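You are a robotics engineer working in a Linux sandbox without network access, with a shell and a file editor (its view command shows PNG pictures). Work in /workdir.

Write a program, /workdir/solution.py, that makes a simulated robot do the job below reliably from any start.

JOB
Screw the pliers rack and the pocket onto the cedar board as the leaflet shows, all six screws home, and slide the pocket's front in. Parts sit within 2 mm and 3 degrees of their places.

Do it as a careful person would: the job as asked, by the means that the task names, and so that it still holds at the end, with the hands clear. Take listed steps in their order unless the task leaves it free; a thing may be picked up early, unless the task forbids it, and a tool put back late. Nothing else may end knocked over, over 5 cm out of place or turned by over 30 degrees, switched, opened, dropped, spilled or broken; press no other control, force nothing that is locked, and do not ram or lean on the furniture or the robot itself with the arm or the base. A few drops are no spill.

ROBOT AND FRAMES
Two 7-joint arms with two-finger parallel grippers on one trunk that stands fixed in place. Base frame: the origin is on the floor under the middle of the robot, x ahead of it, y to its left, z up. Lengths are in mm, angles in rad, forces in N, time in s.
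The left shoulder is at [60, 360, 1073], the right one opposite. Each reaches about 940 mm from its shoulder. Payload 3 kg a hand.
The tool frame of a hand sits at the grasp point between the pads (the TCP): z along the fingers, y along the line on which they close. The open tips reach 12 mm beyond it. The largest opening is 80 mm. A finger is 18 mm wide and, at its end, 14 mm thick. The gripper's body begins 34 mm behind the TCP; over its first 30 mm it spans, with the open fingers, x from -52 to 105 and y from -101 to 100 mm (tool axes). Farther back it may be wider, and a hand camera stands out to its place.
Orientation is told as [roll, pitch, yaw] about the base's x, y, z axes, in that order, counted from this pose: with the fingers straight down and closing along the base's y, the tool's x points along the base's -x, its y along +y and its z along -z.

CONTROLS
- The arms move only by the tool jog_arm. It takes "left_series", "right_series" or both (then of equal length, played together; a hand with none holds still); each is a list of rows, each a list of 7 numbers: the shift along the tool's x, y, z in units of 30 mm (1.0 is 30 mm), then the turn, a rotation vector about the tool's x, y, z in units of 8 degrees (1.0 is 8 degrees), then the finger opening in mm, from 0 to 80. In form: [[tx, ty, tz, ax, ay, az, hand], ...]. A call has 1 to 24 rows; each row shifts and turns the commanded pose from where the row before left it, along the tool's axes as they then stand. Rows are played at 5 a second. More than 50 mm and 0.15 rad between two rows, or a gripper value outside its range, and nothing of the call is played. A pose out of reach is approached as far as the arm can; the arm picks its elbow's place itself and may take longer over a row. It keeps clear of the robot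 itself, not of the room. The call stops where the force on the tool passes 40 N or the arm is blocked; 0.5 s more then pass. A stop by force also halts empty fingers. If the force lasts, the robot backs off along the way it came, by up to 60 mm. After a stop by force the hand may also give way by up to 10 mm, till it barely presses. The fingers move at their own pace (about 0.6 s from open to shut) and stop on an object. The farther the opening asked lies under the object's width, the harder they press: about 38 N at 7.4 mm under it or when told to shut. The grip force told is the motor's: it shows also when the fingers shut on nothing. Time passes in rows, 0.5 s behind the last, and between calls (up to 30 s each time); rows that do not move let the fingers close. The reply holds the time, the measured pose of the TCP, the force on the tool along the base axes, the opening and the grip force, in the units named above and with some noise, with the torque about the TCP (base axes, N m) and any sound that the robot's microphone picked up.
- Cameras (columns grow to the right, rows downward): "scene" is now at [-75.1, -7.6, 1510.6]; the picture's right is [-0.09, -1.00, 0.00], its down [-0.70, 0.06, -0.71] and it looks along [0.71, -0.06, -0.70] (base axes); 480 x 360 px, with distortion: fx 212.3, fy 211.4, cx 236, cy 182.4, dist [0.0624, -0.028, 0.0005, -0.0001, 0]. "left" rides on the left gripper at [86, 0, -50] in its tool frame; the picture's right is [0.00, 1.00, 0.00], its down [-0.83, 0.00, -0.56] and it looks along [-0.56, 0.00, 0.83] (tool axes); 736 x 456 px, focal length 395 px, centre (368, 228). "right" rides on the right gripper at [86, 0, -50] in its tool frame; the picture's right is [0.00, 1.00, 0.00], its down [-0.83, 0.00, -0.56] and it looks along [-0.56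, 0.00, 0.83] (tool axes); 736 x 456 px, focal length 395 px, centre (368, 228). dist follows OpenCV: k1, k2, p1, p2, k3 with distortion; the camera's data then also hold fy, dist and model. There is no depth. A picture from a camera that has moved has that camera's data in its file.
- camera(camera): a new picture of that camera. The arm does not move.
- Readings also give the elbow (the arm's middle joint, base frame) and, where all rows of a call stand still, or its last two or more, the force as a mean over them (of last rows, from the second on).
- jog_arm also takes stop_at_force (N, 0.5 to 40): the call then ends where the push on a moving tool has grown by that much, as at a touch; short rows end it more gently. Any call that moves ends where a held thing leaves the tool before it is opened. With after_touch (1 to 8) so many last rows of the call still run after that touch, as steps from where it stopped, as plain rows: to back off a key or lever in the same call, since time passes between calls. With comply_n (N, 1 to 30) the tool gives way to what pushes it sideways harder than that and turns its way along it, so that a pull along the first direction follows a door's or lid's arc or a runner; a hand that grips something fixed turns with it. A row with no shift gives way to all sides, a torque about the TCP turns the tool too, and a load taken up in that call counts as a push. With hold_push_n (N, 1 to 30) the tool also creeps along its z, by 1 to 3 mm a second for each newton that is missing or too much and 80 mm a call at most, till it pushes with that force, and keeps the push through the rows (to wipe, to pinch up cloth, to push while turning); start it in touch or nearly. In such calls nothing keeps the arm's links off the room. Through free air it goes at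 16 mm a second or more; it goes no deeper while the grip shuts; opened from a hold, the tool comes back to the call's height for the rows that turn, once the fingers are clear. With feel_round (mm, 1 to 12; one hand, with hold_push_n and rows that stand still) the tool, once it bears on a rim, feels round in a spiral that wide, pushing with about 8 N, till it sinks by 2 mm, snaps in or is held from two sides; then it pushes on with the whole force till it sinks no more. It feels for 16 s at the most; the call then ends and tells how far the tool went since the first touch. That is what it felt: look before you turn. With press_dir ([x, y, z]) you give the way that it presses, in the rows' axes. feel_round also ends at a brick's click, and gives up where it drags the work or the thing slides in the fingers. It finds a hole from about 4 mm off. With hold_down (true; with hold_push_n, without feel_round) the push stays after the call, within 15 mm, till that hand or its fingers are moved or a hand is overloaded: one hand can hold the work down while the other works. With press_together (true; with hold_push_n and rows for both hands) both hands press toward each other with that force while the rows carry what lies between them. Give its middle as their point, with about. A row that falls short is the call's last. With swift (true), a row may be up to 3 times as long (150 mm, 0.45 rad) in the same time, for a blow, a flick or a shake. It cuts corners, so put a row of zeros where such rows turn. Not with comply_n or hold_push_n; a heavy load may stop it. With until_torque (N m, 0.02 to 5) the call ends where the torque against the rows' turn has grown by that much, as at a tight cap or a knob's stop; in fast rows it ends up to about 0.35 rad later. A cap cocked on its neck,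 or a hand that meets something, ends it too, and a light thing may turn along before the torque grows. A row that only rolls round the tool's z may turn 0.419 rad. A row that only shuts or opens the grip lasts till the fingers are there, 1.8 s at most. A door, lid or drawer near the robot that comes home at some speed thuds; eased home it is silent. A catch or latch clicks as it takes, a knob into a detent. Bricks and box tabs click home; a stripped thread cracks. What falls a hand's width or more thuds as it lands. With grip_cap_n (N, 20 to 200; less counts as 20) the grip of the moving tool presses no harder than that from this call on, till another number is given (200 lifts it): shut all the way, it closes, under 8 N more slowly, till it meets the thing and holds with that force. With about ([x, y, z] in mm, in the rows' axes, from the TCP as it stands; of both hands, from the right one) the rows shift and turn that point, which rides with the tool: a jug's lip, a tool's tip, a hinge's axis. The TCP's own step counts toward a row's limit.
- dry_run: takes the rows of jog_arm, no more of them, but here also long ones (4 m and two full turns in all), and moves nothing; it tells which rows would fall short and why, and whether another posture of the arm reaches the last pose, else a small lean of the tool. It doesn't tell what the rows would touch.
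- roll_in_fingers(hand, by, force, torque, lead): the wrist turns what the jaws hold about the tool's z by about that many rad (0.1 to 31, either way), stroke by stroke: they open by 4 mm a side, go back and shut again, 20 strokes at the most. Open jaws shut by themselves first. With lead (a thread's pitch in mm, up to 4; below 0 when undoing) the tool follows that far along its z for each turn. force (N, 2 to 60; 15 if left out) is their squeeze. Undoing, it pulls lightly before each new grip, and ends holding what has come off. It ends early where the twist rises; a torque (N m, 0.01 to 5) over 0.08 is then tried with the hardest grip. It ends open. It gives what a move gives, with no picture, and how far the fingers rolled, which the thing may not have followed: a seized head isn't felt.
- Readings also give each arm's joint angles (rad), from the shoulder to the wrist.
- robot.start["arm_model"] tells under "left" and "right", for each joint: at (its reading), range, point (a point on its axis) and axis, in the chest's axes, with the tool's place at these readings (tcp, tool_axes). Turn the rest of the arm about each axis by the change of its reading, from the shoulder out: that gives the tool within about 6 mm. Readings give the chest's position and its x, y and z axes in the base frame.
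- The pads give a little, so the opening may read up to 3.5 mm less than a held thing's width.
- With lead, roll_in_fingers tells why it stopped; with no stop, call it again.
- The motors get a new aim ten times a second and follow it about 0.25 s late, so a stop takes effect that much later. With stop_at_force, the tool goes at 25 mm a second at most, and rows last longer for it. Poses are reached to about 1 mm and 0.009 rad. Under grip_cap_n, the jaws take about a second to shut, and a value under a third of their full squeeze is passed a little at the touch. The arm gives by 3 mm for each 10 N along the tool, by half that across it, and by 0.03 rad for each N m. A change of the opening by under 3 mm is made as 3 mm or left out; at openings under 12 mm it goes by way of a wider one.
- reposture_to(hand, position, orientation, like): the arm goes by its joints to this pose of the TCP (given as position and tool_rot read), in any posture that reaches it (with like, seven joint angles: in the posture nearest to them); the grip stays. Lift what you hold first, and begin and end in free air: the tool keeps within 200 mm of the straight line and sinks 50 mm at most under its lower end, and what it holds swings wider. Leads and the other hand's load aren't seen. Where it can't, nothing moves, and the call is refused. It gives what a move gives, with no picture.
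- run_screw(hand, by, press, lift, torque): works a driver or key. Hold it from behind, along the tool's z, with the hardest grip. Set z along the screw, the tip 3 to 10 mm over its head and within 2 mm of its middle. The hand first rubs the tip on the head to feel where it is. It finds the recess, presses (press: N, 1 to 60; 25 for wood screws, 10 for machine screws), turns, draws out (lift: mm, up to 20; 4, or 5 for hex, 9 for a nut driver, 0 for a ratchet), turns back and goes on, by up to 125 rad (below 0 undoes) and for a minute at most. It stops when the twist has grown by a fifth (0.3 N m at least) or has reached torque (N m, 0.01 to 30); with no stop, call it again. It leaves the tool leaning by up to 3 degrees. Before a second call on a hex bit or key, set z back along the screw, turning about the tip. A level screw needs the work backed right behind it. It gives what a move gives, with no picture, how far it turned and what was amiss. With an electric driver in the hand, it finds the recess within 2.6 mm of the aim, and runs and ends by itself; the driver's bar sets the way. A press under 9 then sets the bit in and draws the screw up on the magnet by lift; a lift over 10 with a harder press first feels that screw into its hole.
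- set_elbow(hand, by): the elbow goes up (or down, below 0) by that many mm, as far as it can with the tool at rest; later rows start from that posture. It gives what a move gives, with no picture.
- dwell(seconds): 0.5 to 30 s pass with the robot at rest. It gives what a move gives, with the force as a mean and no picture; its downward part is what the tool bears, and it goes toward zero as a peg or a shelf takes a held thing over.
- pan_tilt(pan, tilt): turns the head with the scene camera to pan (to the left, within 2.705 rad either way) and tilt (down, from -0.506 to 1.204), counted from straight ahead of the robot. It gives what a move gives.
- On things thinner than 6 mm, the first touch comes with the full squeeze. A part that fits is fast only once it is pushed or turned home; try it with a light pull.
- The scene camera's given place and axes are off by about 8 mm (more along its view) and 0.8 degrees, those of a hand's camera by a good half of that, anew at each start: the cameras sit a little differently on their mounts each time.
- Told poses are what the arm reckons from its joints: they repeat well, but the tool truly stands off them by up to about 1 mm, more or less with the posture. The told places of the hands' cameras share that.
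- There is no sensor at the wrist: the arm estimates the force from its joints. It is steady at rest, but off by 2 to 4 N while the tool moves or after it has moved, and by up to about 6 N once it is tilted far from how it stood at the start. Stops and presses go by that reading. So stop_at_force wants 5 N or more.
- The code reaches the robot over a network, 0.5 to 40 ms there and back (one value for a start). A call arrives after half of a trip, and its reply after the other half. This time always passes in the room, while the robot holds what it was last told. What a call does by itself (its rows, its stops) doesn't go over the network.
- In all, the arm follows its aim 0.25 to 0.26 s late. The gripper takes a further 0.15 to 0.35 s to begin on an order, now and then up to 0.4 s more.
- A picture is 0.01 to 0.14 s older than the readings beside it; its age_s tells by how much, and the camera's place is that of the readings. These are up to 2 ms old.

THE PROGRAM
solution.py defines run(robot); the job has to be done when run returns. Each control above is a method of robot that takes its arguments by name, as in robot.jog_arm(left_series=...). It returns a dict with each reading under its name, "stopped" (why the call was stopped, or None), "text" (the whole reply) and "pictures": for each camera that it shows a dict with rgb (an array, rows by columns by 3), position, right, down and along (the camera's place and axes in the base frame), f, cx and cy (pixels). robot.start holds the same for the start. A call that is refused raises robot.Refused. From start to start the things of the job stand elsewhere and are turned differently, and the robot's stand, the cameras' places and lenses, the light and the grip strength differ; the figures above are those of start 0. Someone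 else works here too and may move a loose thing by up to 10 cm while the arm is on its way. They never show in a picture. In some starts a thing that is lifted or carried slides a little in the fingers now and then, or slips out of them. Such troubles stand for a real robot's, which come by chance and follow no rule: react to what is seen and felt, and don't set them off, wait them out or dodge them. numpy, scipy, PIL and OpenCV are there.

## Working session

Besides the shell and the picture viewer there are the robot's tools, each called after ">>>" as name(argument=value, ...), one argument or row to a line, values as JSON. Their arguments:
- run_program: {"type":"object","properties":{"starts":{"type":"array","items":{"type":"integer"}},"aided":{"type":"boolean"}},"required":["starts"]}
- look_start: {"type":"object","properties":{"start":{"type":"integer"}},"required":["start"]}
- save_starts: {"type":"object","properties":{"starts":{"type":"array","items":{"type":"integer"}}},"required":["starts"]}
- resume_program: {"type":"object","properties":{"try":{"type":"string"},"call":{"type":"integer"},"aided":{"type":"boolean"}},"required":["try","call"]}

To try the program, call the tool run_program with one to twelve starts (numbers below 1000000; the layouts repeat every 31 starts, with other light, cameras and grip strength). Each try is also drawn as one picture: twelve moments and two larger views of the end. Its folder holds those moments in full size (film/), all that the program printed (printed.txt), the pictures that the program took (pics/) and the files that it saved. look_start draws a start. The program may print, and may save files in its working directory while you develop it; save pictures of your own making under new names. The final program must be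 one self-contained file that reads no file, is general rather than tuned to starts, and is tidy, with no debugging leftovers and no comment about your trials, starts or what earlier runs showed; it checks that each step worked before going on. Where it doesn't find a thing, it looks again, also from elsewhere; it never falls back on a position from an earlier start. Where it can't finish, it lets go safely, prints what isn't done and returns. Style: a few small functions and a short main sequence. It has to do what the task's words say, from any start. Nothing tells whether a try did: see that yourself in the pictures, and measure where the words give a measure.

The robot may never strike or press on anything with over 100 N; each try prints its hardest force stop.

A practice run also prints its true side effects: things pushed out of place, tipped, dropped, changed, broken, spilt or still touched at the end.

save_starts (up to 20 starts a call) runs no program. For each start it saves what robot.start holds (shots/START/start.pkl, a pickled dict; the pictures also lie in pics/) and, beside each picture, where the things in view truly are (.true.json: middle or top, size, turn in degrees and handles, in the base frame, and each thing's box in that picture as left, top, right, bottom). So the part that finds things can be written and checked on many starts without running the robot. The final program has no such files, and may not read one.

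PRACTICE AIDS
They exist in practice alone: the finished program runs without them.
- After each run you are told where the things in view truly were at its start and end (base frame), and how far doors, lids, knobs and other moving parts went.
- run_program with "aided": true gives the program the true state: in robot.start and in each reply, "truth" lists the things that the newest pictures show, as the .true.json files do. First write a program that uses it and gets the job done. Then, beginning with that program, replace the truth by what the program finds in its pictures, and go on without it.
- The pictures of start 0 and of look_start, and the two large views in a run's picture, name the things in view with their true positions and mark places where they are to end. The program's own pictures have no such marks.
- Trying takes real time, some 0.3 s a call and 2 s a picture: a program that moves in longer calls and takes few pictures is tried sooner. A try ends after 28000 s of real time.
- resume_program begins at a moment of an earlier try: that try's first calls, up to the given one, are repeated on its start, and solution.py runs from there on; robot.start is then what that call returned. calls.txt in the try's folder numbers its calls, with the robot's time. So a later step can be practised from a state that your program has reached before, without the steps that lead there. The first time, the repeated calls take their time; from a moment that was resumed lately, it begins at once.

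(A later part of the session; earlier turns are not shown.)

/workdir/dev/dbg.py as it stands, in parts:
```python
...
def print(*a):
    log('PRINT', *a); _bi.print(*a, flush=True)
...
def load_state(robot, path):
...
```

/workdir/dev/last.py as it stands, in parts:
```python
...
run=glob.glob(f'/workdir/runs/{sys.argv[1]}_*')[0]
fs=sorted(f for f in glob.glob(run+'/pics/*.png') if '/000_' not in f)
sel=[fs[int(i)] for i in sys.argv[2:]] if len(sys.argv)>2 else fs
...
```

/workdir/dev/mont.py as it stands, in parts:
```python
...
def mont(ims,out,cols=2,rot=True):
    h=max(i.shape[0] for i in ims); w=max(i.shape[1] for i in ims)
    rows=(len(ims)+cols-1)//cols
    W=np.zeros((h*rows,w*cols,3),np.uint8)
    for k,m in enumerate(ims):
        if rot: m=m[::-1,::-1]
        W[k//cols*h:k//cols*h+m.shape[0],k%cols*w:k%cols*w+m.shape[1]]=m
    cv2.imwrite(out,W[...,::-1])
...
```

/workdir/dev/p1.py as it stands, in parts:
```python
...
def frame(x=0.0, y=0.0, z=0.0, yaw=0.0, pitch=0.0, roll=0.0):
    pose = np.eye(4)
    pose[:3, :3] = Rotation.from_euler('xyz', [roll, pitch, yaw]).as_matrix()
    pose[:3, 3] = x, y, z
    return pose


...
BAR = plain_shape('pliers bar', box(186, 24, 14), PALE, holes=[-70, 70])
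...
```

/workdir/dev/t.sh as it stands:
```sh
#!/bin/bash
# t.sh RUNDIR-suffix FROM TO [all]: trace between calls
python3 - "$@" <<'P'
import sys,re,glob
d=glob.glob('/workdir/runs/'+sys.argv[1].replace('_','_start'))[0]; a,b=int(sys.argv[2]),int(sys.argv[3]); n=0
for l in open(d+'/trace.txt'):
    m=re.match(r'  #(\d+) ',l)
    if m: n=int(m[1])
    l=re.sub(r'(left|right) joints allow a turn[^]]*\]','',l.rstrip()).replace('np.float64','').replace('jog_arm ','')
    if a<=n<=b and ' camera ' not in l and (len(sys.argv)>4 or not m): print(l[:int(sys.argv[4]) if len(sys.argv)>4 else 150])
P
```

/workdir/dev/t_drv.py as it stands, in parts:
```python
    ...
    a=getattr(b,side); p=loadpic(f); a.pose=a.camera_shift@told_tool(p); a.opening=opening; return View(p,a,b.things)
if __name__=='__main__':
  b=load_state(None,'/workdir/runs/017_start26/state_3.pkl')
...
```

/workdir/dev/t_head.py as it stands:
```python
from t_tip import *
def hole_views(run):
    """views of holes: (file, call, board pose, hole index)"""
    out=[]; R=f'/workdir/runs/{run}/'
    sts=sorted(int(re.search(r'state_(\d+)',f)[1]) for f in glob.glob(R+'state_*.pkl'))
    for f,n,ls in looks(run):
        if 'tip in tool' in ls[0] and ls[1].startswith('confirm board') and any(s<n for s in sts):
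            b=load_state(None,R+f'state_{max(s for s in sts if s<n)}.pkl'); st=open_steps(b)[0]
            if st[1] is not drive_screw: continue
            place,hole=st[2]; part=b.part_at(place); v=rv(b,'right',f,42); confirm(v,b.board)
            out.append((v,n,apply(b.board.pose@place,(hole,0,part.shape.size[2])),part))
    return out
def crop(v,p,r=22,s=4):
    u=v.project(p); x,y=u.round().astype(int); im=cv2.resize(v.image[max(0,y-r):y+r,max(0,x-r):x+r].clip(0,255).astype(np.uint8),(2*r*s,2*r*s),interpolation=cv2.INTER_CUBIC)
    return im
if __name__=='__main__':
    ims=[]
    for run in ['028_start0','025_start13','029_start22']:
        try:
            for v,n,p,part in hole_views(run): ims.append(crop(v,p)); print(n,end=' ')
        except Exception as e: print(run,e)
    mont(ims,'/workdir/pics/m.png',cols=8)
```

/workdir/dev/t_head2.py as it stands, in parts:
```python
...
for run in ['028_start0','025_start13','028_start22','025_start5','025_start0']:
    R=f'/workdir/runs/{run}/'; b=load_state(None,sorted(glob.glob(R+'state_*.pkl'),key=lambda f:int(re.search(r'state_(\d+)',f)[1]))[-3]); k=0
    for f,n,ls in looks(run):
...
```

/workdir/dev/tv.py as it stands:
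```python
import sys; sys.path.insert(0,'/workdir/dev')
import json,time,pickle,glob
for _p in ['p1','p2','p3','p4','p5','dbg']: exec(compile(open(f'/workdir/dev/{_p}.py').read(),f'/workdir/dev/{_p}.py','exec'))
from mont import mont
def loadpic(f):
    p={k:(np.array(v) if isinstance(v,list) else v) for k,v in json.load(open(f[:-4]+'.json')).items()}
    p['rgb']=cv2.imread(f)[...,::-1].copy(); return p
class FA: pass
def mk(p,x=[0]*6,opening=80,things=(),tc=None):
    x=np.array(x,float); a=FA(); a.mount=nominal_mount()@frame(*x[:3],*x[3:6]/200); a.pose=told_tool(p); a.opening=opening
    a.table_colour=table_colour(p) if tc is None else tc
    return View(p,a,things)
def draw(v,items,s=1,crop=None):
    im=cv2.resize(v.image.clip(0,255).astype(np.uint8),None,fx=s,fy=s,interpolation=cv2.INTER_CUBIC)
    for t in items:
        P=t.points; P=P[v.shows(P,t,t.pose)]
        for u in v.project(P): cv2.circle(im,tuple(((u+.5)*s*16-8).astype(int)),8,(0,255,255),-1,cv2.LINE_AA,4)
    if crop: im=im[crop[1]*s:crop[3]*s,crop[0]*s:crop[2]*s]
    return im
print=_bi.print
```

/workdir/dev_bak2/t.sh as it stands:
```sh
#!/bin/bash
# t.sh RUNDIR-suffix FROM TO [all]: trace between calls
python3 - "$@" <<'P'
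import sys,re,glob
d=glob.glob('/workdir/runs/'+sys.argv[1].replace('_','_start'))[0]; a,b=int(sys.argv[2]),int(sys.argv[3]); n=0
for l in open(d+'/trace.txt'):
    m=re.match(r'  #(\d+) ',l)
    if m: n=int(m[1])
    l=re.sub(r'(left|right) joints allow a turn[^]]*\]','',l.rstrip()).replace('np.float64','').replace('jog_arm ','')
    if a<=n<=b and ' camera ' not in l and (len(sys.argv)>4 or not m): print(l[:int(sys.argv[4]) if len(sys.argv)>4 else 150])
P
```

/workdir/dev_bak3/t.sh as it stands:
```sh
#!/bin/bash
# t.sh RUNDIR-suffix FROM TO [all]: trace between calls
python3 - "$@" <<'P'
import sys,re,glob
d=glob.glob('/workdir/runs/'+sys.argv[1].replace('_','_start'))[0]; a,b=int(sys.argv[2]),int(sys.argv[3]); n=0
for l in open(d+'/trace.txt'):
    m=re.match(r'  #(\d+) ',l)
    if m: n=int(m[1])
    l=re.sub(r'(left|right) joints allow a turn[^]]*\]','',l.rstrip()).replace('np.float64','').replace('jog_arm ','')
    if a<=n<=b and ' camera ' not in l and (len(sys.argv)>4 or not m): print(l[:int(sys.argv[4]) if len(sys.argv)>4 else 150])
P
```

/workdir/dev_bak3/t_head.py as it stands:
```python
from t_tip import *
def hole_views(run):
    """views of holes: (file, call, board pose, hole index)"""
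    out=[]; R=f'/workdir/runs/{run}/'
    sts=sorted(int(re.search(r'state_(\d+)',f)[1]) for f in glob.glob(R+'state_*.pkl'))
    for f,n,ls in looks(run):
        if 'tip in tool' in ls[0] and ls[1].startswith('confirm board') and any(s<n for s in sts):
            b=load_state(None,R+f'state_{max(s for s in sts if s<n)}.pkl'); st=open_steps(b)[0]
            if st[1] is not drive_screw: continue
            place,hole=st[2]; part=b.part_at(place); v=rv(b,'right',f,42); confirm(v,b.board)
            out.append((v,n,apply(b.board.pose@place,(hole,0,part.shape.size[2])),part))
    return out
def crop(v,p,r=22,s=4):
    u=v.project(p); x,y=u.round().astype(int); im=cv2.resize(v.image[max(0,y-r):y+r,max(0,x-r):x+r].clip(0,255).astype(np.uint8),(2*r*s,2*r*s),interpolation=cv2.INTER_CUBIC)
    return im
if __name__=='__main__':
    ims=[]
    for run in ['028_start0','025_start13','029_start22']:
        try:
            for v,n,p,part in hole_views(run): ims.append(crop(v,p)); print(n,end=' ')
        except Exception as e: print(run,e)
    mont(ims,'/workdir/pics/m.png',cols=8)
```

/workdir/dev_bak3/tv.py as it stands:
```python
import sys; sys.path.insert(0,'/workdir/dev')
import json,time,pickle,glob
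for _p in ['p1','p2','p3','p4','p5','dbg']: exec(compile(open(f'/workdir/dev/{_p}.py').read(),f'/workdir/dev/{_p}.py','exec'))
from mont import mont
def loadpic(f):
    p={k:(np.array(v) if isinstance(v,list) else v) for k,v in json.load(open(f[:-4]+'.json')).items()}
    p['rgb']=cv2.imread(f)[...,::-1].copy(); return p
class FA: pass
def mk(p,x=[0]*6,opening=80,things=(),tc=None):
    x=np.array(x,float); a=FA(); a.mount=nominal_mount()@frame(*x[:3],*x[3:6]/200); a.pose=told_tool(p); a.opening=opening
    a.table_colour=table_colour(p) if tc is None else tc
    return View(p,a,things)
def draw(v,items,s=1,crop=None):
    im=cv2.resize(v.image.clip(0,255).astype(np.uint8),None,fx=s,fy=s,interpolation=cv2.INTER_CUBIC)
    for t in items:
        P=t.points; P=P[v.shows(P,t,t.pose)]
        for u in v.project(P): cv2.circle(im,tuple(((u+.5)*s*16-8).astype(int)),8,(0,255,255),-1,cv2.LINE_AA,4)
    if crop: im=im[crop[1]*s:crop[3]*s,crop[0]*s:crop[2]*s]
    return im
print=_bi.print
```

>>> run_program(
  starts=[125,126,133,137,146],
)

```text
start 125: the program ran to its end; ended at 875 s after 564 calls; force stops 3, the hardest at 42 N; side effects: hb tools power is still touched; picture: runs/036_start125/film.png
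truly, at the start (base frame, mm): cedar board middle [805.0, -62.0, 749.0], turned -75.0 degrees; walnut spacer middle [619.0, 209.0, 750.0], turned 174.0 degrees; walnut spacer middle [651.0, 310.0, 750.0], turned 167.0 degrees; pliers bar middle [610.0, -64.0, 747.0], turned -61.0 degrees; grooved cherry block middle [920.0, 215.0, 750.0], turned -176.0 degrees; grooved cherry block middle [752.0, 275.0, 750.0], turned 36.0 degrees; pocket front middle [881.0, 375.0, 750.0], turned -146.0 degrees; wood screw middle [570.0, -234.0, 761.0], turned -104.0 degrees; wood screw middle [562.0, -263.0, 761.0], turned -104.0 degrees; wood screw middle [555.0, -292.0, 761.0], turned -104.0 degrees; wood screw middle [599.0, -241.0, 761.0], turned -104.0 degrees; wood screw middle [591.0, -270.0, 761.0], turned -104.0 degrees; wood screw middle [584.0, -300.0, 761.0], turned -104.0 degrees; screw stand middle [576.0, -267.0, 754.0], turned -104.0 degrees; electric cross screwdriver middle [811.0, -373.0, 899.0], turned -69.0 degrees; way bar (green end pushed in: it drives in; red: o middle [806.0, -374.0, 848.0], slid to 5.0 (shut -5.0, open 5.0)
truly, at the end (base frame, mm): cedar board middle [645.0, 11.0, 749.0], turned -81.0 degrees; walnut spacer middle [644.0, 17.0, 766.0], turned -171.0 degrees; walnut spacer middle [622.0, 155.0, 766.0], turned -171.0 degrees; pliers bar middle [614.0, 82.0, 783.0], turned -81.0 degrees; grooved cherry block middle [656.0, -54.0, 766.0], turned -171.0 degrees; grooved cherry block middle [669.0, -133.0, 766.0], turned -171.0 degrees; pocket front middle [881.0, 375.0, 750.0], turned -146.0 degrees; electric cross screwdriver middle [811.0, -372.0, 963.0], turned -69.0 degrees; way bar (green end pushed in: it drives in; red: o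 middle [805.0, -374.0, 913.0], slid to 5.0 (shut -5.0, open 5.0); electric cross screwdriver shaft middle [807.0, -374.0, 859.0], turned to -26576.0 degrees (shut 0.0, open 360.0); cross screwdriver middle [841.0, -451.0, 841.0], turned -69.0 degrees; tool block middle [826.0, -412.0, 775.0], turned -69.0 degrees; screw stand middle [563.0, -267.0, 754.0], turned -106.0 degrees; holder board leaflet middle [1078.0, -106.0, 873.0], turned -91.0 degrees
truly, parts that move: way bar (green end pushed in: it drives in; red: o slides from -5 (shut) to 5 (open) mm: 5 at the start, 5 to 5 on the way, 5 at the end; electric cross screwdriver shaft turns from 0 (shut) to 360 (open) degrees: 0 at the start, -26576 to 0 on the way, -26576 at the end
Trying to get ready: the board has not come within reach.
Trying to place the right block: the left hand has met something.
Trying to drive a screw of the right block: the screw is not home.
Trying to drive a screw of the right block: the screw is not home.
Trying to drive a screw of the right block: the driver has been stopped.
Trying to drive a screw of the right block: the driver has been stopped.
Trying to drive a screw of the right block: the driver has been stopped.
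Trying to clear the hands: the right hand has met something.
Not done: drive a screw of the right block

start 126: the program ran to its end; ended at 600 s after 375 calls; force stops 0; side effects: none; picture: runs/036_start126/film.png
truly, at the start (base frame, mm): cedar board middle [775.0, 50.0, 749.0], turned -85.0 degrees; walnut spacer middle [635.0, 308.0, 750.0], turned 171.0 degrees; walnut spacer middle [628.0, 381.0, 750.0], turned -166.0 degrees; pliers bar middle [604.0, 122.0, 747.0], turned -102.0 degrees; grooved cherry block middle [839.0, 293.0, 750.0], turned 162.0 degrees; grooved cherry block middle [880.0, 387.0, 750.0], turned -25.0 degrees; pocket front middle [736.0, 446.0, 750.0], turned -130.0 degrees; wood screw middle [677.0, -222.0, 761.0], turned -111.0 degrees; wood screw middle [666.0, -250.0, 761.0], turned -111.0 degrees; wood screw middle [655.0, -278.0, 761.0], turned -111.0 degrees; wood screw middle [705.0, -233.0, 761.0], turned -111.0 degrees; wood screw middle [694.0, -261.0, 761.0], turned -111.0 degrees; wood screw middle [683.0, -289.0, 761.0], turned -111.0 degrees; screw stand middle [680.0, -255.0, 754.0], turned -111.0 degrees; electric cross screwdriver middle [928.0, -256.0, 899.0], turned -77.0 degrees; way bar (green end pushed in: it drives in; red: o middle [924.0, -257.0, 848.0], slid to 5.0 (shut -5.0, open 5.0)
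truly, at the end (base frame, mm): cedar board middle [666.0, 35.0, 749.0], turned -82.0 degrees; walnut spacer middle [647.0, 179.0, 766.0], turned -173.0 degrees; walnut spacer middle [665.0, 40.0, 766.0], turned -172.0 degrees; pliers bar middle [632.0, 107.0, 783.0], turned 94.0 degrees; grooved cherry block middle [839.0, 293.0, 750.0], turned 162.0 degrees; grooved cherry block middle [880.0, 387.0, 750.0], turned -25.0 degrees; pocket front middle [736.0, 446.0, 750.0], turned -130.0 degrees; wood screw middle [666.0, 181.0, 760.0], turned 84.0 degrees; wood screw middle [685.0, 43.0, 760.0], turned 107.0 degrees; wood screw middle [627.0, 177.0, 774.0], turned 140.0 degrees; wood screw middle [698.0, -233.0, 761.0], turned -110.0 degrees; wood screw middle [687.0, -261.0, 761.0], turned -110.0 degrees; wood screw middle [676.0, -289.0, 761.0], turned -110.0 degrees; screw stand middle [674.0, -256.0, 754.0], turned -110.0 degrees
truly, parts that move: way bar (green end pushed in: it drives in; red: o slides from -5 (shut) to 5 (open) mm: 5 at the start, 5 to 5 on the way, 5 at the end; electric cross screwdriver shaft turns from 0 (shut) to 360 (open) degrees: 0 at the start, -7469.3 to 0 on the way, -7469.3 at the end
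Trying to get ready: the pilot holes of the board are not seen.
Trying to drive a screw of the bar: the screw is not home.
Trying to drive a screw of the bar: the screw is not home.
Trying to drive a screw of the bar: the screw is not home.
Trying to drive a screw of the bar: the screw is not home.
Trying to drive a screw of the bar: the screw is not home.
Trying to drive a screw of the bar: the screw is not home.
Not done: drive a screw of the bar

start 133: the program ran to its end; ended at 587 s after 376 calls; force stops 0; side effects: none; picture: runs/036_start133/film.png
truly, at the start (base frame, mm): cedar board middle [839.0, -46.0, 749.0], turned -90.0 degrees; walnut spacer middle [727.0, 211.0, 750.0], turned 172.0 degrees; walnut spacer middle [633.0, 189.0, 750.0], turned -149.0 degrees; pliers bar middle [652.0, -31.0, 747.0], turned -92.0 degrees; grooved cherry block middle [848.0, 201.0, 750.0], turned -167.0 degrees; grooved cherry block middle [848.0, 259.0, 750.0], turned 2.0 degrees; pocket front middle [823.0, 360.0, 750.0], turned 68.0 degrees; wood screw middle [669.0, -216.0, 761.0], turned -121.0 degrees; wood screw middle [653.0, -241.0, 761.0], turned -121.0 degrees; wood screw middle [638.0, -267.0, 761.0], turned -121.0 degrees; wood screw middle [694.0, -231.0, 761.0], turned -121.0 degrees; wood screw middle [679.0, -257.0, 761.0], turned -121.0 degrees; wood screw middle [663.0, -283.0, 761.0], turned -121.0 degrees; screw stand middle [666.0, -249.0, 754.0], turned -121.0 degrees; electric cross screwdriver middle [917.0, -309.0, 899.0], turned -80.0 degrees
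truly, at the end (base frame, mm): cedar board middle [671.0, 26.0, 749.0], turned -89.0 degrees; walnut spacer middle [671.0, 31.0, 766.0], turned 180.0 degrees; walnut spacer middle [670.0, 171.0, 766.0], turned -180.0 degrees; pliers bar middle [650.0, 101.0, 783.0], turned 90.0 degrees; grooved cherry block middle [738.0, 263.0, 750.0], turned -180.0 degrees; grooved cherry block middle [848.0, 259.0, 750.0], turned 2.0 degrees; pocket front middle [823.0, 360.0, 750.0], turned 68.0 degrees; wood screw middle [690.0, 171.0, 760.0], turned 124.0 degrees; wood screw middle [691.0, 31.0, 760.0], turned 19.0 degrees; wood screw middle [688.0, -232.0, 761.0], turned -119.0 degrees; wood screw middle [673.0, -258.0, 761.0], turned -119.0 degrees; wood screw middle [659.0, -285.0, 761.0], turned -119.0 degrees; screw stand middle [660.0, -251.0, 754.0], turned -119.0 degrees; electric cross screwdriver middle [917.0, -310.0, 899.0], turned -80.0 degrees; cross screwdriver middle [932.0, -392.0, 841.0], turned -80.0 degrees; way bar (green end pushed in: it drives in; red: o middle [912.0, -310.0, 848.0], slid to 5.0 (shut -5.0, open 5.0)
truly, parts that move: way bar (green end pushed in: it drives in; red: o slides from -5 (shut) to 5 (open) mm: 5 at the start, 5 to 5 on the way, 5 at the end; electric cross screwdriver shaft turns from 0 (shut) to 360 (open) degrees: 0 at the start, -8001.3 to 0 on the way, -8001.3 at the end
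Trying to get ready: the pilot holes of the board are not seen.
Trying to get ready: the pilot holes of the board are not seen.
Trying to get ready: the pilot holes of the board are not seen.
Trying to get ready: the pilot holes of the board are not seen.
Trying to get ready: the left hand has met something.
Trying to get ready: the pliers bar is not where it was seen.
Trying to drive a screw of the bar: the screw is not home.
Not done: drive a screw of the bar

start 137: the program ran to its end; ended at 169 s after 95 calls; force stops 0; side effects: none; picture: runs/036_start137/film.png
truly, at the start (base frame, mm): cedar board middle [822.0, -126.0, 749.0], turned -89.0 degrees; walnut spacer middle [651.0, 109.0, 750.0], turned 164.0 degrees; walnut spacer middle [703.0, 217.0, 750.0], turned 162.0 degrees; pliers bar middle [622.0, -44.0, 747.0], turned -118.0 degrees; grooved cherry block middle [870.0, 91.0, 750.0], turned 168.0 degrees; grooved cherry block middle [746.0, 112.0, 750.0], turned -23.0 degrees; pocket front middle [847.0, 261.0, 750.0], turned -121.0 degrees; wood screw middle [555.0, -335.0, 761.0], turned -72.0 degrees; wood screw middle [564.0, -364.0, 761.0], turned -73.0 degrees; wood screw middle [573.0, -392.0, 761.0], turned -73.0 degrees; wood screw middle [584.0, -326.0, 761.0], turned -72.0 degrees; wood screw middle [593.0, -355.0, 761.0], turned -72.0 degrees; wood screw middle [602.0, -383.0, 761.0], turned -72.0 degrees; screw stand middle [578.0, -359.0, 754.0], turned -72.0 degrees
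truly, at the end (base frame, mm): cedar board middle [822.0, -126.0, 749.0], turned -89.0 degrees; walnut spacer middle [651.0, 109.0, 750.0], turned 164.0 degrees; walnut spacer middle [703.0, 217.0, 750.0], turned 162.0 degrees; pliers bar middle [622.0, -44.0, 747.0], turned -118.0 degrees; grooved cherry block middle [870.0, 91.0, 750.0], turned 168.0 degrees; grooved cherry block middle [746.0, 112.0, 750.0], turned -23.0 degrees; pocket front middle [847.0, 261.0, 750.0], turned -121.0 degrees; wood screw middle [555.0, -335.0, 761.0], turned -72.0 degrees; wood screw middle [564.0, -364.0, 761.0], turned -73.0 degrees; wood screw middle [573.0, -392.0, 761.0], turned -73.0 degrees; wood screw middle [584.0, -326.0, 761.0], turned -72.0 degrees; wood screw middle [593.0, -355.0, 761.0], turned -72.0 degrees; wood screw middle [602.0, -383.0, 761.0], turned -72.0 degrees; screw stand middle [578.0, -359.0, 754.0], turned -72.0 degrees; electric cross screwdriver middle [906.0, -419.0, 899.0], turned -95.0 degrees; cross screwdriver middle [900.0, -503.0, 841.0], turned -95.0 degrees
truly, parts that move: way bar (green end pushed in: it drives in; red: o slides from -5 (shut) to 5 (open) mm: 5 at the start, 5 to 5 on the way, 5 at the end; electric cross screwdriver shaft turns from 0 (shut) to 360 (open) degrees: 0 at the start, 0 to 0 on the way, 0 at the end
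Trying to get ready: the pliers bar is not where it was seen.
Trying to get ready: the pliers bar is not where it was seen.
Trying to get ready: the pliers bar is not where it was seen.
Trying to get ready: the pliers bar is not where it was seen.
Trying to get ready: the pliers bar is not where it was seen.
Trying to get ready: the pliers bar is not where it was seen.
Trying to get ready: the pliers bar is not where it was seen.
Not done: place the left spacer

start 146: the program ran to its end; ended at 764 s after 454 calls; force stops 0; side effects: none; picture: runs/036_start146/film.png
truly, at the start (base frame, mm): cedar board middle [785.0, -61.0, 749.0], turned -89.0 degrees; walnut spacer middle [707.0, 200.0, 750.0], turned -170.0 degrees; walnut spacer middle [596.0, 257.0, 750.0], turned -154.0 degrees; pliers bar middle [626.0, 57.0, 747.0], turned -56.0 degrees; grooved cherry block middle [871.0, 212.0, 750.0], turned 174.0 degrees; grooved cherry block middle [729.0, 265.0, 750.0], turned -22.0 degrees; pocket front middle [854.0, 396.0, 750.0], turned 114.0 degrees; wood screw middle [681.0, -366.0, 761.0], turned -55.0 degrees; wood screw middle [698.0, -391.0, 761.0], turned -55.0 degrees; wood screw middle [715.0, -415.0, 761.0], turned -55.0 degrees; wood screw middle [705.0, -349.0, 761.0], turned -55.0 degrees; wood screw middle [722.0, -374.0, 761.0], turned -55.0 degrees; wood screw middle [739.0, -398.0, 761.0], turned -55.0 degrees; screw stand middle [710.0, -382.0, 754.0], turned -55.0 degrees; electric cross screwdriver middle [947.0, -210.0, 899.0], turned -102.0 degrees; cross screwdriver middle [931.0, -292.0, 841.0], turned -102.0 degrees
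truly, at the end (base frame, mm): cedar board middle [666.0, 3.0, 749.0], turned -90.0 degrees; walnut spacer middle [666.0, 8.0, 766.0], turned 179.0 degrees; walnut spacer middle [665.0, 148.0, 766.0], turned 180.0 degrees; pliers bar middle [646.0, 78.0, 783.0], turned -90.0 degrees; grooved cherry block middle [666.0, -63.0, 766.0], turned 179.0 degrees; grooved cherry block middle [666.0, -143.0, 766.0], turned -1.0 degrees; pocket front middle [671.0, -103.0, 775.0], turned -89.0 degrees; wood screw middle [666.0, -63.0, 760.0], turned -169.0 degrees; wood screw middle [686.0, 8.0, 760.0], turned 133.0 degrees; wood screw middle [646.0, 8.0, 774.0], turned 172.0 degrees; wood screw middle [666.0, -143.0, 760.0], turned -10.0 degrees; screw stand middle [704.0, -382.0, 754.0], turned -54.0 degrees
truly, parts that move: way bar (green end pushed in: it drives in; red: o slides from -5 (shut) to 5 (open) mm: 5 at the start, 5 to 5 on the way, 5 at the end; electric cross screwdriver shaft turns from 0 (shut) to 360 (open) degrees: 0 at the start, -15389.6 to 0 on the way, -15389.6 at the end
```

```bash
cd /workdir; python3 dev/sum.py 036_125 | cut -c1-215; for s in 126 133 146; do echo $s; grep -E "^(head |calib|screwed)" runs/036_start$s/trace.txt | cut -c1-110 | tr '\n' ';'; echo; done; grep -E "pliers" runs/036_start137/trace.txt | head -8 | cut -c1-140;  grep -E "pliers" runs/036_start133/trace.txt | head -8 | cut -c1-140
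```

```text
##### 036_start125
0 get ready: park park !!the board has not come within reach.
71 get ready:
90 place left spacer: M[0.67 0.26 0.94]
112 screw left spacer: tilt0.30 P[1.5 -0.7 0.7] C[-0.1 -0.9 3.] <rests 0.2,0.1>8. <13 0.3,0.6>6.6 4.6 3.5 <19 0.4,0.5>1.3 -1.5 <29 1.6,1.3>-1.7 =[1.32]
148 place right spacer: M[0.68 0.27 0.9]
167 screw right spacer: P[0.5 -0.6 2.9] <rests -0.3,0.2>7.4 <13 1.1,0.5>6.1 4.2 3. <19 1.,0.7>0.8 <29 2.3,1.1>-2. -2. =[1.01]
193 place bar: M[1.36 0.52 0.98] M[1.43 0.54 0.98] M[1.43 0.63 0.97] M[0.92 0.57 0.97]
252 screw bar: P[1. -0.3 0.5] C[1.8 -1.1 5.8] P[-0.1 0.4 0.9] C[1.1 -1.8 3.1] <rests 0.4,0.1>13.6 <13 0.4,-0.2>12.3 10.9 9.9 <19 0.5,0.2>7.4 5.3 3.7 2.6 1.9 1.4 1.3 <29 1.2,0.9>-1.5 -1.6 =[1.43]
297 screw bar: P[1.1 -0.3 2.5] <rests 0.6,1.2>13.2 <13 0.8,1.3>11.4 9.7 <19 0.5,1.2>7.2 4.7 2.8 1.7 0.9 <29 1.3,1.3>-2.3 -2.3 =[0.72]
322 place left block: park M[0.53 0.51 0.9]
367 screw left block: P[0.6 -0.2 2.7] <rests -0.1,-0.3>7.5 <13 0.6,0.9>5.9 4.5 3.3 <19 0.8,1.1>0.7 <29 2.9,1.5>-1.9 -1.9 =[1.13]
397 place right block: !!the left hand has met something.
407 get ready:
413 place right block: M[0.52 0.23 0.69]
438 screw right block: P[1.9 0.8 3.] <rests 0.7,0.7>30.2 7.5 <13 0.7,0.1>6.1 4.1 2.8 <19 0.6,0.>0.3 <29 1.7,0.2>-0.5 -0.6 =[2.44] !!the screw is not home.
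469 get ready:
475 screw right block: P[1.4 -0.6 2.9] <13 -1.,0.3>-0.7 <19 -1.3,0.3>-0.7 <29 -0.6,0.5>-0.9 =[2.09] !!the screw is not home.
494 get ready:
500 screw right block: P[0.7 -0.5 0.1] C[1.8 -1.8 1.9] <13 -0.8,2.3>0.3 <19 1.5,2.5>-0. <29 3.9,3.1>-1.7 -5.9 !!the driver has been stopped.
517 get ready:
523 screw right block: P[2. 0.1 3.1] <13 -0.7,0.7>0.3 <19 0.9,1.1>-0. !!the driver has been stopped.
535 get ready:
541 screw right block: P[2.1 -0.6 4.1] <13 0.1,0.8>-1.6 <19 0.6,2.1>-1.9 !!the driver has been stopped.
552 clear hands: !!the right hand has met something. !!drive a screw of the right block
126
calib right 20 [ 0.81 -0.35 -0.84 -1.14  0.44  0.7  -2.3  -4.47 -1.52  1.5 ] [0.06 0.22 0.34];calib left 18 [ 6.17 -0.78 13.35 -0.74 -1.28 -0.88 -4.31  7.85 -7.12  1.03] [0.07 0.2  0.25];head 0.05 5.5;screwed [0.82];head 0.55 1.75;head 0.03 4.75;screwed [1.16];head 0.56 1.5;head 0.01 11.25;screwed [-0.05];head 0.0 13.75;head 0.11 0.0;screwed [0.6];head 0.0 3.0;head 0.09 -0.5;screwed [0.23];head 0.12 -0.25;head 0.13 -1.25;screwed [0.22];head 0.0 4.5;head 0.01 4.25;screwed [-0.73];head 0.02 -0.25;head 0.0 12.75;screwed [-0.32];head 0.12 -1.75;
133
calib right 20 [-3.56 -1.18 -1.92  0.58 -1.61 -2.24  6.79  7.11 -0.2  -0.39] [0.1  0.27 0.37];calib left 11 [ 1.1  -4.13  6.99  0.67 -0.77 -0.47  0.29 -0.24 -0.41  0.18] [0.04 0.14 0.38];head 0.03 6.75;screwed [-1.06];head 0.55 1.5;head 0.06 4.5;screwed [-1.01];head 0.55 2.25;head 0.01 9.0;screwed [-1.37];head 0.16 -2.0;
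146
calib right 20 [-0.19 -3.1  -1.27 -1.88  0.59  0.05 -1.9  -5.51 -0.59  2.8 ] [0.04 0.14 0.28];calib left 19 [ 2.32  4.2  -0.54 -0.24  0.25 -0.38 -0.83 -0.15 -0.16  0.1 ] [0.1  0.2  0.49];head 0.37 11.75;screwed [1.02];head 0.57 -1.5;head 0.13 -2.0;screwed [1.06];head 0.57 1.25;head 0.07 13.75;screwed [0.52];head 0.55 -0.25;head 0.07 3.75;screwed [0.18];head 0.35 0.5;head 0.15 -2.0;screwed [0.96];head 0.55 -2.0;head 0.15 3.0;screwed [1.1];head 0.55 1.5;
found pliers bar [623.8, -39.7, 740.0, -118.08] 1.67
confirm pliers bar [620.4, -38.9, 740.0, -118.24] [3.56 0.   0.39 0.62]
PRINT Trying to get ready: the pliers bar is not where it was seen.
found pliers bar [622.8, -42.1, 740.0, 61.72] 1.62
confirm pliers bar [620.1, -39.0, 740.0, 61.77] [4.06 0.   0.39 0.64]
PRINT Trying to get ready: the pliers bar is not where it was seen.
found pliers bar [622.7, -43.1, 740.0, -118.23] 1.8
confirm pliers bar [623.0, -33.3, 740.0, -118.25] [9.74 0.   0.39 0.66]
found pliers bar [646.6, -23.7, 740.0, -91.91] 1.75
confirm pliers bar [652.5, -29.5, 740.0, -92.12] [8.29 0.   0.96 0.96]
confirm pliers bar [651.5, -29.5, 740.0, -92.14] [0.99 0.   0.93 0.94]
confirm pliers bar [652.2, -30.1, 740.0, -92.11] [0.86 0.   0.95 0.95]
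confirm pliers bar [652.0, -30.0, 740.0, -92.13] [0.24 0.   0.96 0.92]
confirm pliers bar [651.6, -31.3, 740.0, -92.17] [1.35 0.   0.64 0.44]
found pliers bar [650.5, -30.9, 740.0, -95.31] 1.68
confirm pliers bar [654.6, -30.4, 740.0, -97.61] [4.13 0.04 0.   0.  ]
```

```bash
cd /workdir/dev; cat > t3.py <<'E'
from t_head import *
ims=[]
for run in ['036_start126','036_start133','036_start146','036_start125']:
    hv=hole_views(run)
    sel=[h for h in hv if h[3].shape is BAR][:4] if run!='036_start125' else hv[10:18]
    for v,n,p,part in sel+([] if run=='036_start125' else hv[:2]+hv[-2:])[:8-len(sel)]: ims.append(crop(v,p)); print(n,end=' ')
    while len(ims)%8: ims.append(ims[-1]*0)
    print()
mont(ims,'/workdir/pics/m.png',cols=8)
E
python3 t3.py; cd ..; dev/t.sh 036_125 397 438 200 | sed 's/stops so far.*//; s/ T\[[^]]*\]//; s/ J\[[^]]*\]//' | cut -c1-190 | grep -v -E "settle|'right'"
```

```text
233 254 265 274 118 134 351 360 
344 360 235 250 344 360 
206 224 234 259 114 128 358 382 
452 469 480 494 505 528 546 
driver [-2.4, 0.3, 0.1, 0.0, 0.64, 0.07] tip in tool [62.44, -0.43, 187.47]
confirm board [647.9, 9.9, 739.5, -77.7] [2.36 0.01 0.88 0.85]
head 0.55 2.25
confirm grooved block [661.9, -54.8, 755.5, 11.54] [0.74 0.01 0.8  0.63]
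local [66.3, -0.2, 16.0, 89.24, 0.0, 0.0]
STATE 397
=== STEP place the right block
  #399 {'left': 12} t=626.4 | [753.0, 272.6, 802.3] [0.002, -0.002, 0.63] F[-0.2, -2.3, 0.0] o50.4 g0.2 
confirm grooved block [753.7, 274.4, 740.0, -143.97] [0.55 0.   0.97 0.53]
  #401 {'left': 4} t=627.8 | [753.7, 274.8, 783.6] [-0.005, 0.004, 0.63] F[0.2, -3.8, -0.4] o50.4 g0.0 
  #402 {'left': 4} t=629.1 | [753.4, 274.1, 764.4] [0.002, -0.002, 0.63] F[-1.0, -1.6, -0.6] o50.4 g0.1 
  #403 {'left': 5, 'stop_at_force': 15} t=630.7 | [753.7, 274.9, 757.4] [0.002, -0.001, 0.621] F[0.2, -0.5, 0.3] o50.4 g0.0 
  #404 {'left': 5} t=632.6 | [753.8, 274.8, 757.5] [0.002, -0.001, 0.621] F[0.2, -0.6, 0.4] o25.3 g41.2 
grasp [0.5, 0.3, 0.0, -0.59, 0.0, 0.0] [0.9, 0.4, 0.5, -0.15, -0.22, 0.09] 0.84
  #406 {'left': 6} t=634.4 | [753.9, 274.7, 797.4] [0.003, -0.002, 0.619] F[1.9, 0.0, -1.3] o25.3 g41.0 
  #407 {'left': 14} t=635.7 | [738.6, 206.2, 849.7] [0.003, 0.002, 0.55] F[-0.1, -1.4, -1.0] o0.0 g30.4  heard: thud stopped in row 4 (left ha
PRINT Trying to place the right block: the left hand has met something.
STATE 407
=== STEP get ready
  #408 {'left': 3} t=637.3 | [738.7, 205.9, 849.7] [0.002, 0.002, 0.55] F[-0.3, -1.7, -0.7] o9.9 g0.1 
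  #409 {'left': 5} t=638.8 | [738.7, 205.6, 900.1] [0.002, 0.002, 0.55] F[0.5, -0.6, -2.5] o9.9 g0.0 
confirm board [647.4, 10.3, 739.3, -77.79] [0.62 0.   0.91 0.87]
found grooved block [776.7, 309.6, 740.0, 123.5] 1.74
STATE 413
=== STEP place the right block
  #415 {'left': 17} t=650.5 | [780.3, 345.1, 847.0] [-0.002, -0.149, -1.686] F[0.2, -2.4, -1.7] o9.9 g0.0 
confirm grooved block [775.1, 310.1, 740.0, 123.25] [1.66 0.   0.62 0.76]
  #417 {'left': 14} t=654.0 | [743.2, 319.7, 849.0] [0.005, -0.15, -0.286] F[0.2, -0.9, -1.8] o9.9 g0.1 
confirm grooved block [774.8, 309.8, 740.0, 123.65] [0.44 0.01 0.84 0.7 ]
marks grooved block [0.092 0.015]
  #419 {'left': 9} t=657.0 | [773.5, 309.6, 802.0] [-0.005, 0.003, -0.986] F[-0.2, -2.1, -1.7] o49.9 g0.0 
confirm grooved block [774.5, 309.9, 740.0, 123.49] [0.25 0.   0.73 0.69]
  #421 {'left': 4} t=658.5 | [774.3, 310.3, 783.3] [-0.005, 0.002, -0.984] F[-0.7, -2.5, -2.7] o49.9 g0.1 
  #422 {'left': 4} t=659.8 | [774.7, 310.0, 764.3] [0.002, -0.002, -0.984] F[0.0, -1.3, -1.1] o49.9 g0.0 
  #423 {'left': 5, 'stop_at_force': 15} t=661.3 | [774.8, 309.7, 758.1] [0.002, -0.002, -0.993] F[0.2, -2.1, -1.0] o49.9 g0.0 
  #424 {'left': 4} t=663.1 | [775.0, 309.5, 758.2] [0.002, -0.004, -0.993] F[0.2, -2.1, -1.0] o25.3 g41.0 
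grasp [-0.6, -0.2, 0.0, -0.52, 0.0, 0.0] [0.2, 0.6, -0.2, -0.13, -0.27, 0.16] 0.65
  #426 {'left': 6} t=664.9 | [774.7, 309.7, 798.1] [0.002, -0.002, -0.993] F[-0.4, -1.9, -1.6] o25.3 g40.5 
  #427 {'left': 15} t=668.5 | [669.4, -102.0, 812.2] [0.003, -0.004, 0.215] F[-0.2, -1.3, -1.2] o25.3 g41.0 
hold grooved block [-0.2, -0.4, -2.2, 0.38, 0.12, -0.66] 0.2 0.65
confirm board [648.2, 11.4, 739.1, -77.28] [1.41 0.01 0.91 0.51]
  #429 {'left': 6} t=670.4 | [679.9, -130.4, 782.3] [-0.004, -0.001, 0.216] F[-0.1, -1.8, -1.3] o25.3 g41.2 
  #430 {'left': 4} t=671.7 | [680.0, -131.1, 781.5] [-0.004, -0.001, 0.216] F[0.0, -1.4, -0.6] o25.3 g40.8 
  #431 {'left': 5} t=673.3 | [680.8, -130.5, 781.4] [-0.004, -0.001, 0.216] F[0.1, -1.6, 0.2] o25.3 g41.2 
  #432 {'left': 5} t=674.8 | [680.8, -130.9, 781.4] [-0.004, -0.001, 0.216] F[-0.1, -0.9, -0.1] o25.3 g40.3 
  #433 {'left': 5} t=676.4 | [680.4, -130.6, 781.8] [-0.004, -0.001, 0.216] F[-0.8, -0.7, -0.3] o25.3 g41.0 
  #434 {'left': 4} t=677.7 | [680.4, -130.5, 776.3] [-0.012, 0.0, 0.217] F[-0.6, -1.8, 0.5] o25.3 g40.6 
  #435 {'left': 3, 'hold_push_n': 7, 'press_dir': [-0.0, 0.01, 1.0]} t=678.8 | [680.6, -130.5, 776.2] [-0.01, 0.005, 0.216] F[-1.6, -1.1, 7.2] o25.3 g40.9 J[0.9, 1.3, -0.4, 0.8, 0.
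proud 0.65 ((0.3190338522977783), (0.8779810204262049))
  #436 {'left': 3} t=680.6 | [680.6, -130.4, 776.1] [-0.011, 0.007, 0.216] F[-0.6, -1.5, 0.4] o35.2 g0.0 
  #437 {'left': 5} t=682.1 | [680.0, -130.1, 821.8] [-0.013, -0.004, 0.217] F[-0.3, 0.2, -0.8] o35.2 g0.2 
confirm board [649.3, 11.2, 740.1, -77.72] [1.43 0.01 0.86 0.68]
mounted grooved block [-0.1, -0.4, -0.1, 0.17, -0.15, -0.12] [0.52 0.23 0.69]
STATE 438
=== STEP drive a screw of the right block
```

View /workdir/pics/m.png

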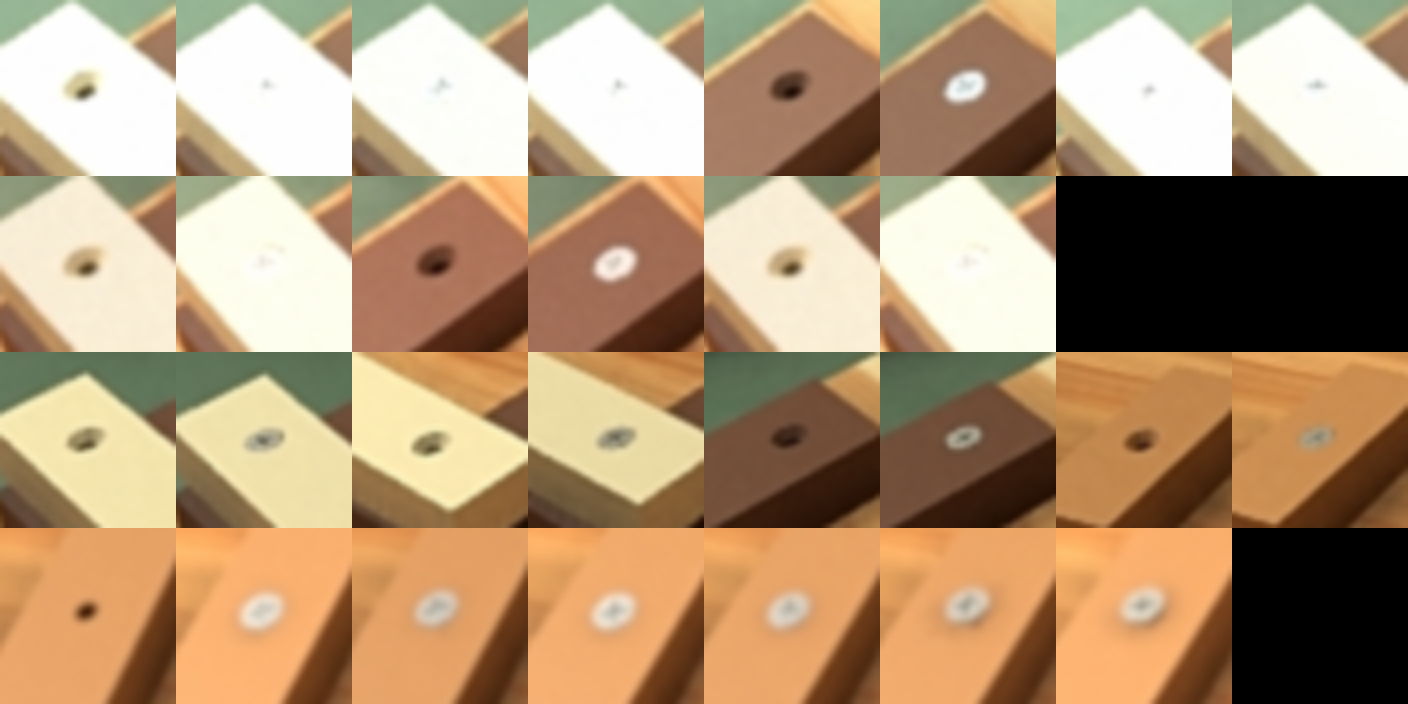

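```bash
cd /workdir/dev; cat > lk.py <<'E'
from t_drv import *
import re
def cams(run):
    """all camera calls: (file, side, call no, following log lines, opening)"""
    R=f'/workdir/runs/{run}/'; L=open(R+'trace.txt').read().split('\n')
    fs=sorted((f for f in glob.glob(R+'pics/*.png') if '/000_' not in f),key=lambda f:int(f.split('/')[-1].split('_')[0])); out=[]; op={'left':80,'right':80}; k=0
    for i,l in enumerate(L):
        m=re.match(r"  #(\d+) camera \{'camera': '(\w+)'",l)
        if m:
            fol=list(itertools.takewhile(lambda x:not x.startswith('  #'),L[i+1:i+30])); out.append((fs[k],m[2],int(m[1]),fol,op[m[2]])); k+=1
        elif l.startswith('  #'):
            sides=re.findall(r"'(left|right)':",l); os_=re.findall(r' o([\d.]+) g',l)
            for s,o in zip(sides,os_): op[s]=float(o)
    return out
def state(run,n,after=False):
    R=f'/workdir/runs/{run}/'; sts=sorted(int(re.search(r'state_(\d+)',f)[1]) for f in glob.glob(R+'state_*.pkl'))
    return load_state(None,R+f'state_{min(s for s in sts if s>=n) if after else max(s for s in sts if s<n)}.pkl')
def pose_in(l):
    x=eval(re.search(r'\[.*?\]',l)[0]); return frame(*x[:3],np.radians(x[3]))
if __name__=='__main__':
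    run=sys.argv[1].replace('_','_start'); ns=[int(a) for a in sys.argv[2:]]; ims=[]
    for f,s,n,fol,o in cams(run):
        if n in ns: ims.append(loadpic(f)['rgb']); print(n,f[-14:],fol[:2])
    mont(ims,'/workdir/pics/m.png',cols=2)
E
python3 - <<'E'
from lk import *
c=[x for x in cams('036_start137') if x[3] and x[3][0].startswith('confirm pliers')][0]; ims=[loadpic(c[0])['rgb']]
C=cams('036_start133'); print([(x[2],x[1]) for x in C[:26]])
ims+=[loadpic(x[0])['rgb'] for x in C[7:10]]
mont(ims,'/workdir/pics/m.png',cols=2)
E
cd ..; grep -n -B9 -A2 "left hand has met" runs/036_start133/trace.txt | sed 's/stops so far.*//; s/ T\[[^]]*\]//; s/ J\[[^]]*\]//; s/left joints allow[^]]*\]//' | cut -c1-220; grep -h "^marks" runs/0[23]*/trace.txt | sed 's/marks //; s/grooved //' | tr '\n' ' '
```

```text
[(4, 'left'), (5, 'right'), (8, 'right'), (10, 'right'), (12, 'right'), (14, 'right'), (16, 'right'), (19, 'left'), (21, 'left'), (23, 'left'), (25, 'left'), (27, 'left'), (31, 'left'), (32, 'right'), (35, 'left'), (37, 'left'), (39, 'left'), (41, 'left'), (43, 'left'), (47, 'left'), (48, 'right'), (51, 'left'), (53, 'left'), (55, 'left'), (57, 'left'), (59, 'left')]
175-confirm pliers bar [651.6, -31.3, 740.0, -92.17] [1.35 0.   0.64 0.44]
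176-  #109 jog_arm {'left': 4} t=157.7 | [651.6, -31.1, 780.3] [0.002, 0.002, -1.602] F[-1.7, -0.6, 1.8] o48.5 g0.0 
177-   settle [-0.02 -0.19 -0.3 ] 0.27
178-  #110 jog_arm {'left': 4} t=159.0 | [651.6, -31.6, 760.5] [0.001, 0.002, -1.613] F[0.1, -1.1, 0.9] o48.5 g0.1 
179-  #111 jog_arm {'left': 4, 'stop_at_force': 15} t=160.4 | [651.5, -31.5, 755.6] [0.002, 0.002, -1.611] F[0.2, -1.6, 1.6] o48.5 g0.1 
180-  #112 jog_arm {'left': 4} t=162.1 | [651.4, -31.5, 755.9] [-0.003, -0.005, -1.605] F[0.5, -1.2, 1.6] o23.4 g29.9 
181-  #113 camera {'camera': 'left'} t=None
182-grasp [0.3, -0.0, 0.0, 0.11, 0.0, 0.0] [0.2, -0.2, -0.9, -0.07, 0.35, 0.23] 0.44
183-  #114 jog_arm {'left': 6} t=163.7 | [651.7, -30.7, 794.9] [-0.003, -0.005, -1.605] F[-0.4, -1.0, 1.4] o0.0 g22.4  stopped in row 6 (left hand): the held thing left the tool; the commanded pose is now the measured on
184:PRINT Trying to get ready: the left hand has met something.
185-STATE 114
186-=== STEP get ready
block [0.03 0.17] block [0.145 0.022] spacer [0.096 0.007] spacer [0.09  0.008] spacer [0.154 0.004] spacer [0.143 0.004] block [0.169 0.015] block [0.134 0.016] spacer [0.155 0.003] spacer [0.115 0.003] spacer [0.115 0.01 ] spacer [0.121 0.008] block [0.148 0.028] block [0.148 0.022] spacer [0.098 0.008] spacer [0.089 0.007] block [0.115 0.028] block [0.108 0.012] spacer [0.117 0.003] spacer [0.158 0.004] spacer [0.117 0.011] spacer [0.113 0.01 ] spacer [0.115 0.009] spacer [0.111 0.01 ] spacer [0.11 0.01] spacer [0.107 0.009] spacer [0.12  0.005] spacer [0.122 0.004] block [0.138 0.018] block [0.172 0.011] block [0.092 0.015] spacer [0.134 0.011] spacer [0.117 0.011] spacer [0.121 0.005] spacer [0.122 0.005] spacer [0.163 0.015] spacer [0.125 0.012] block [0.104 0.022] block [0.167 0.017] 
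```

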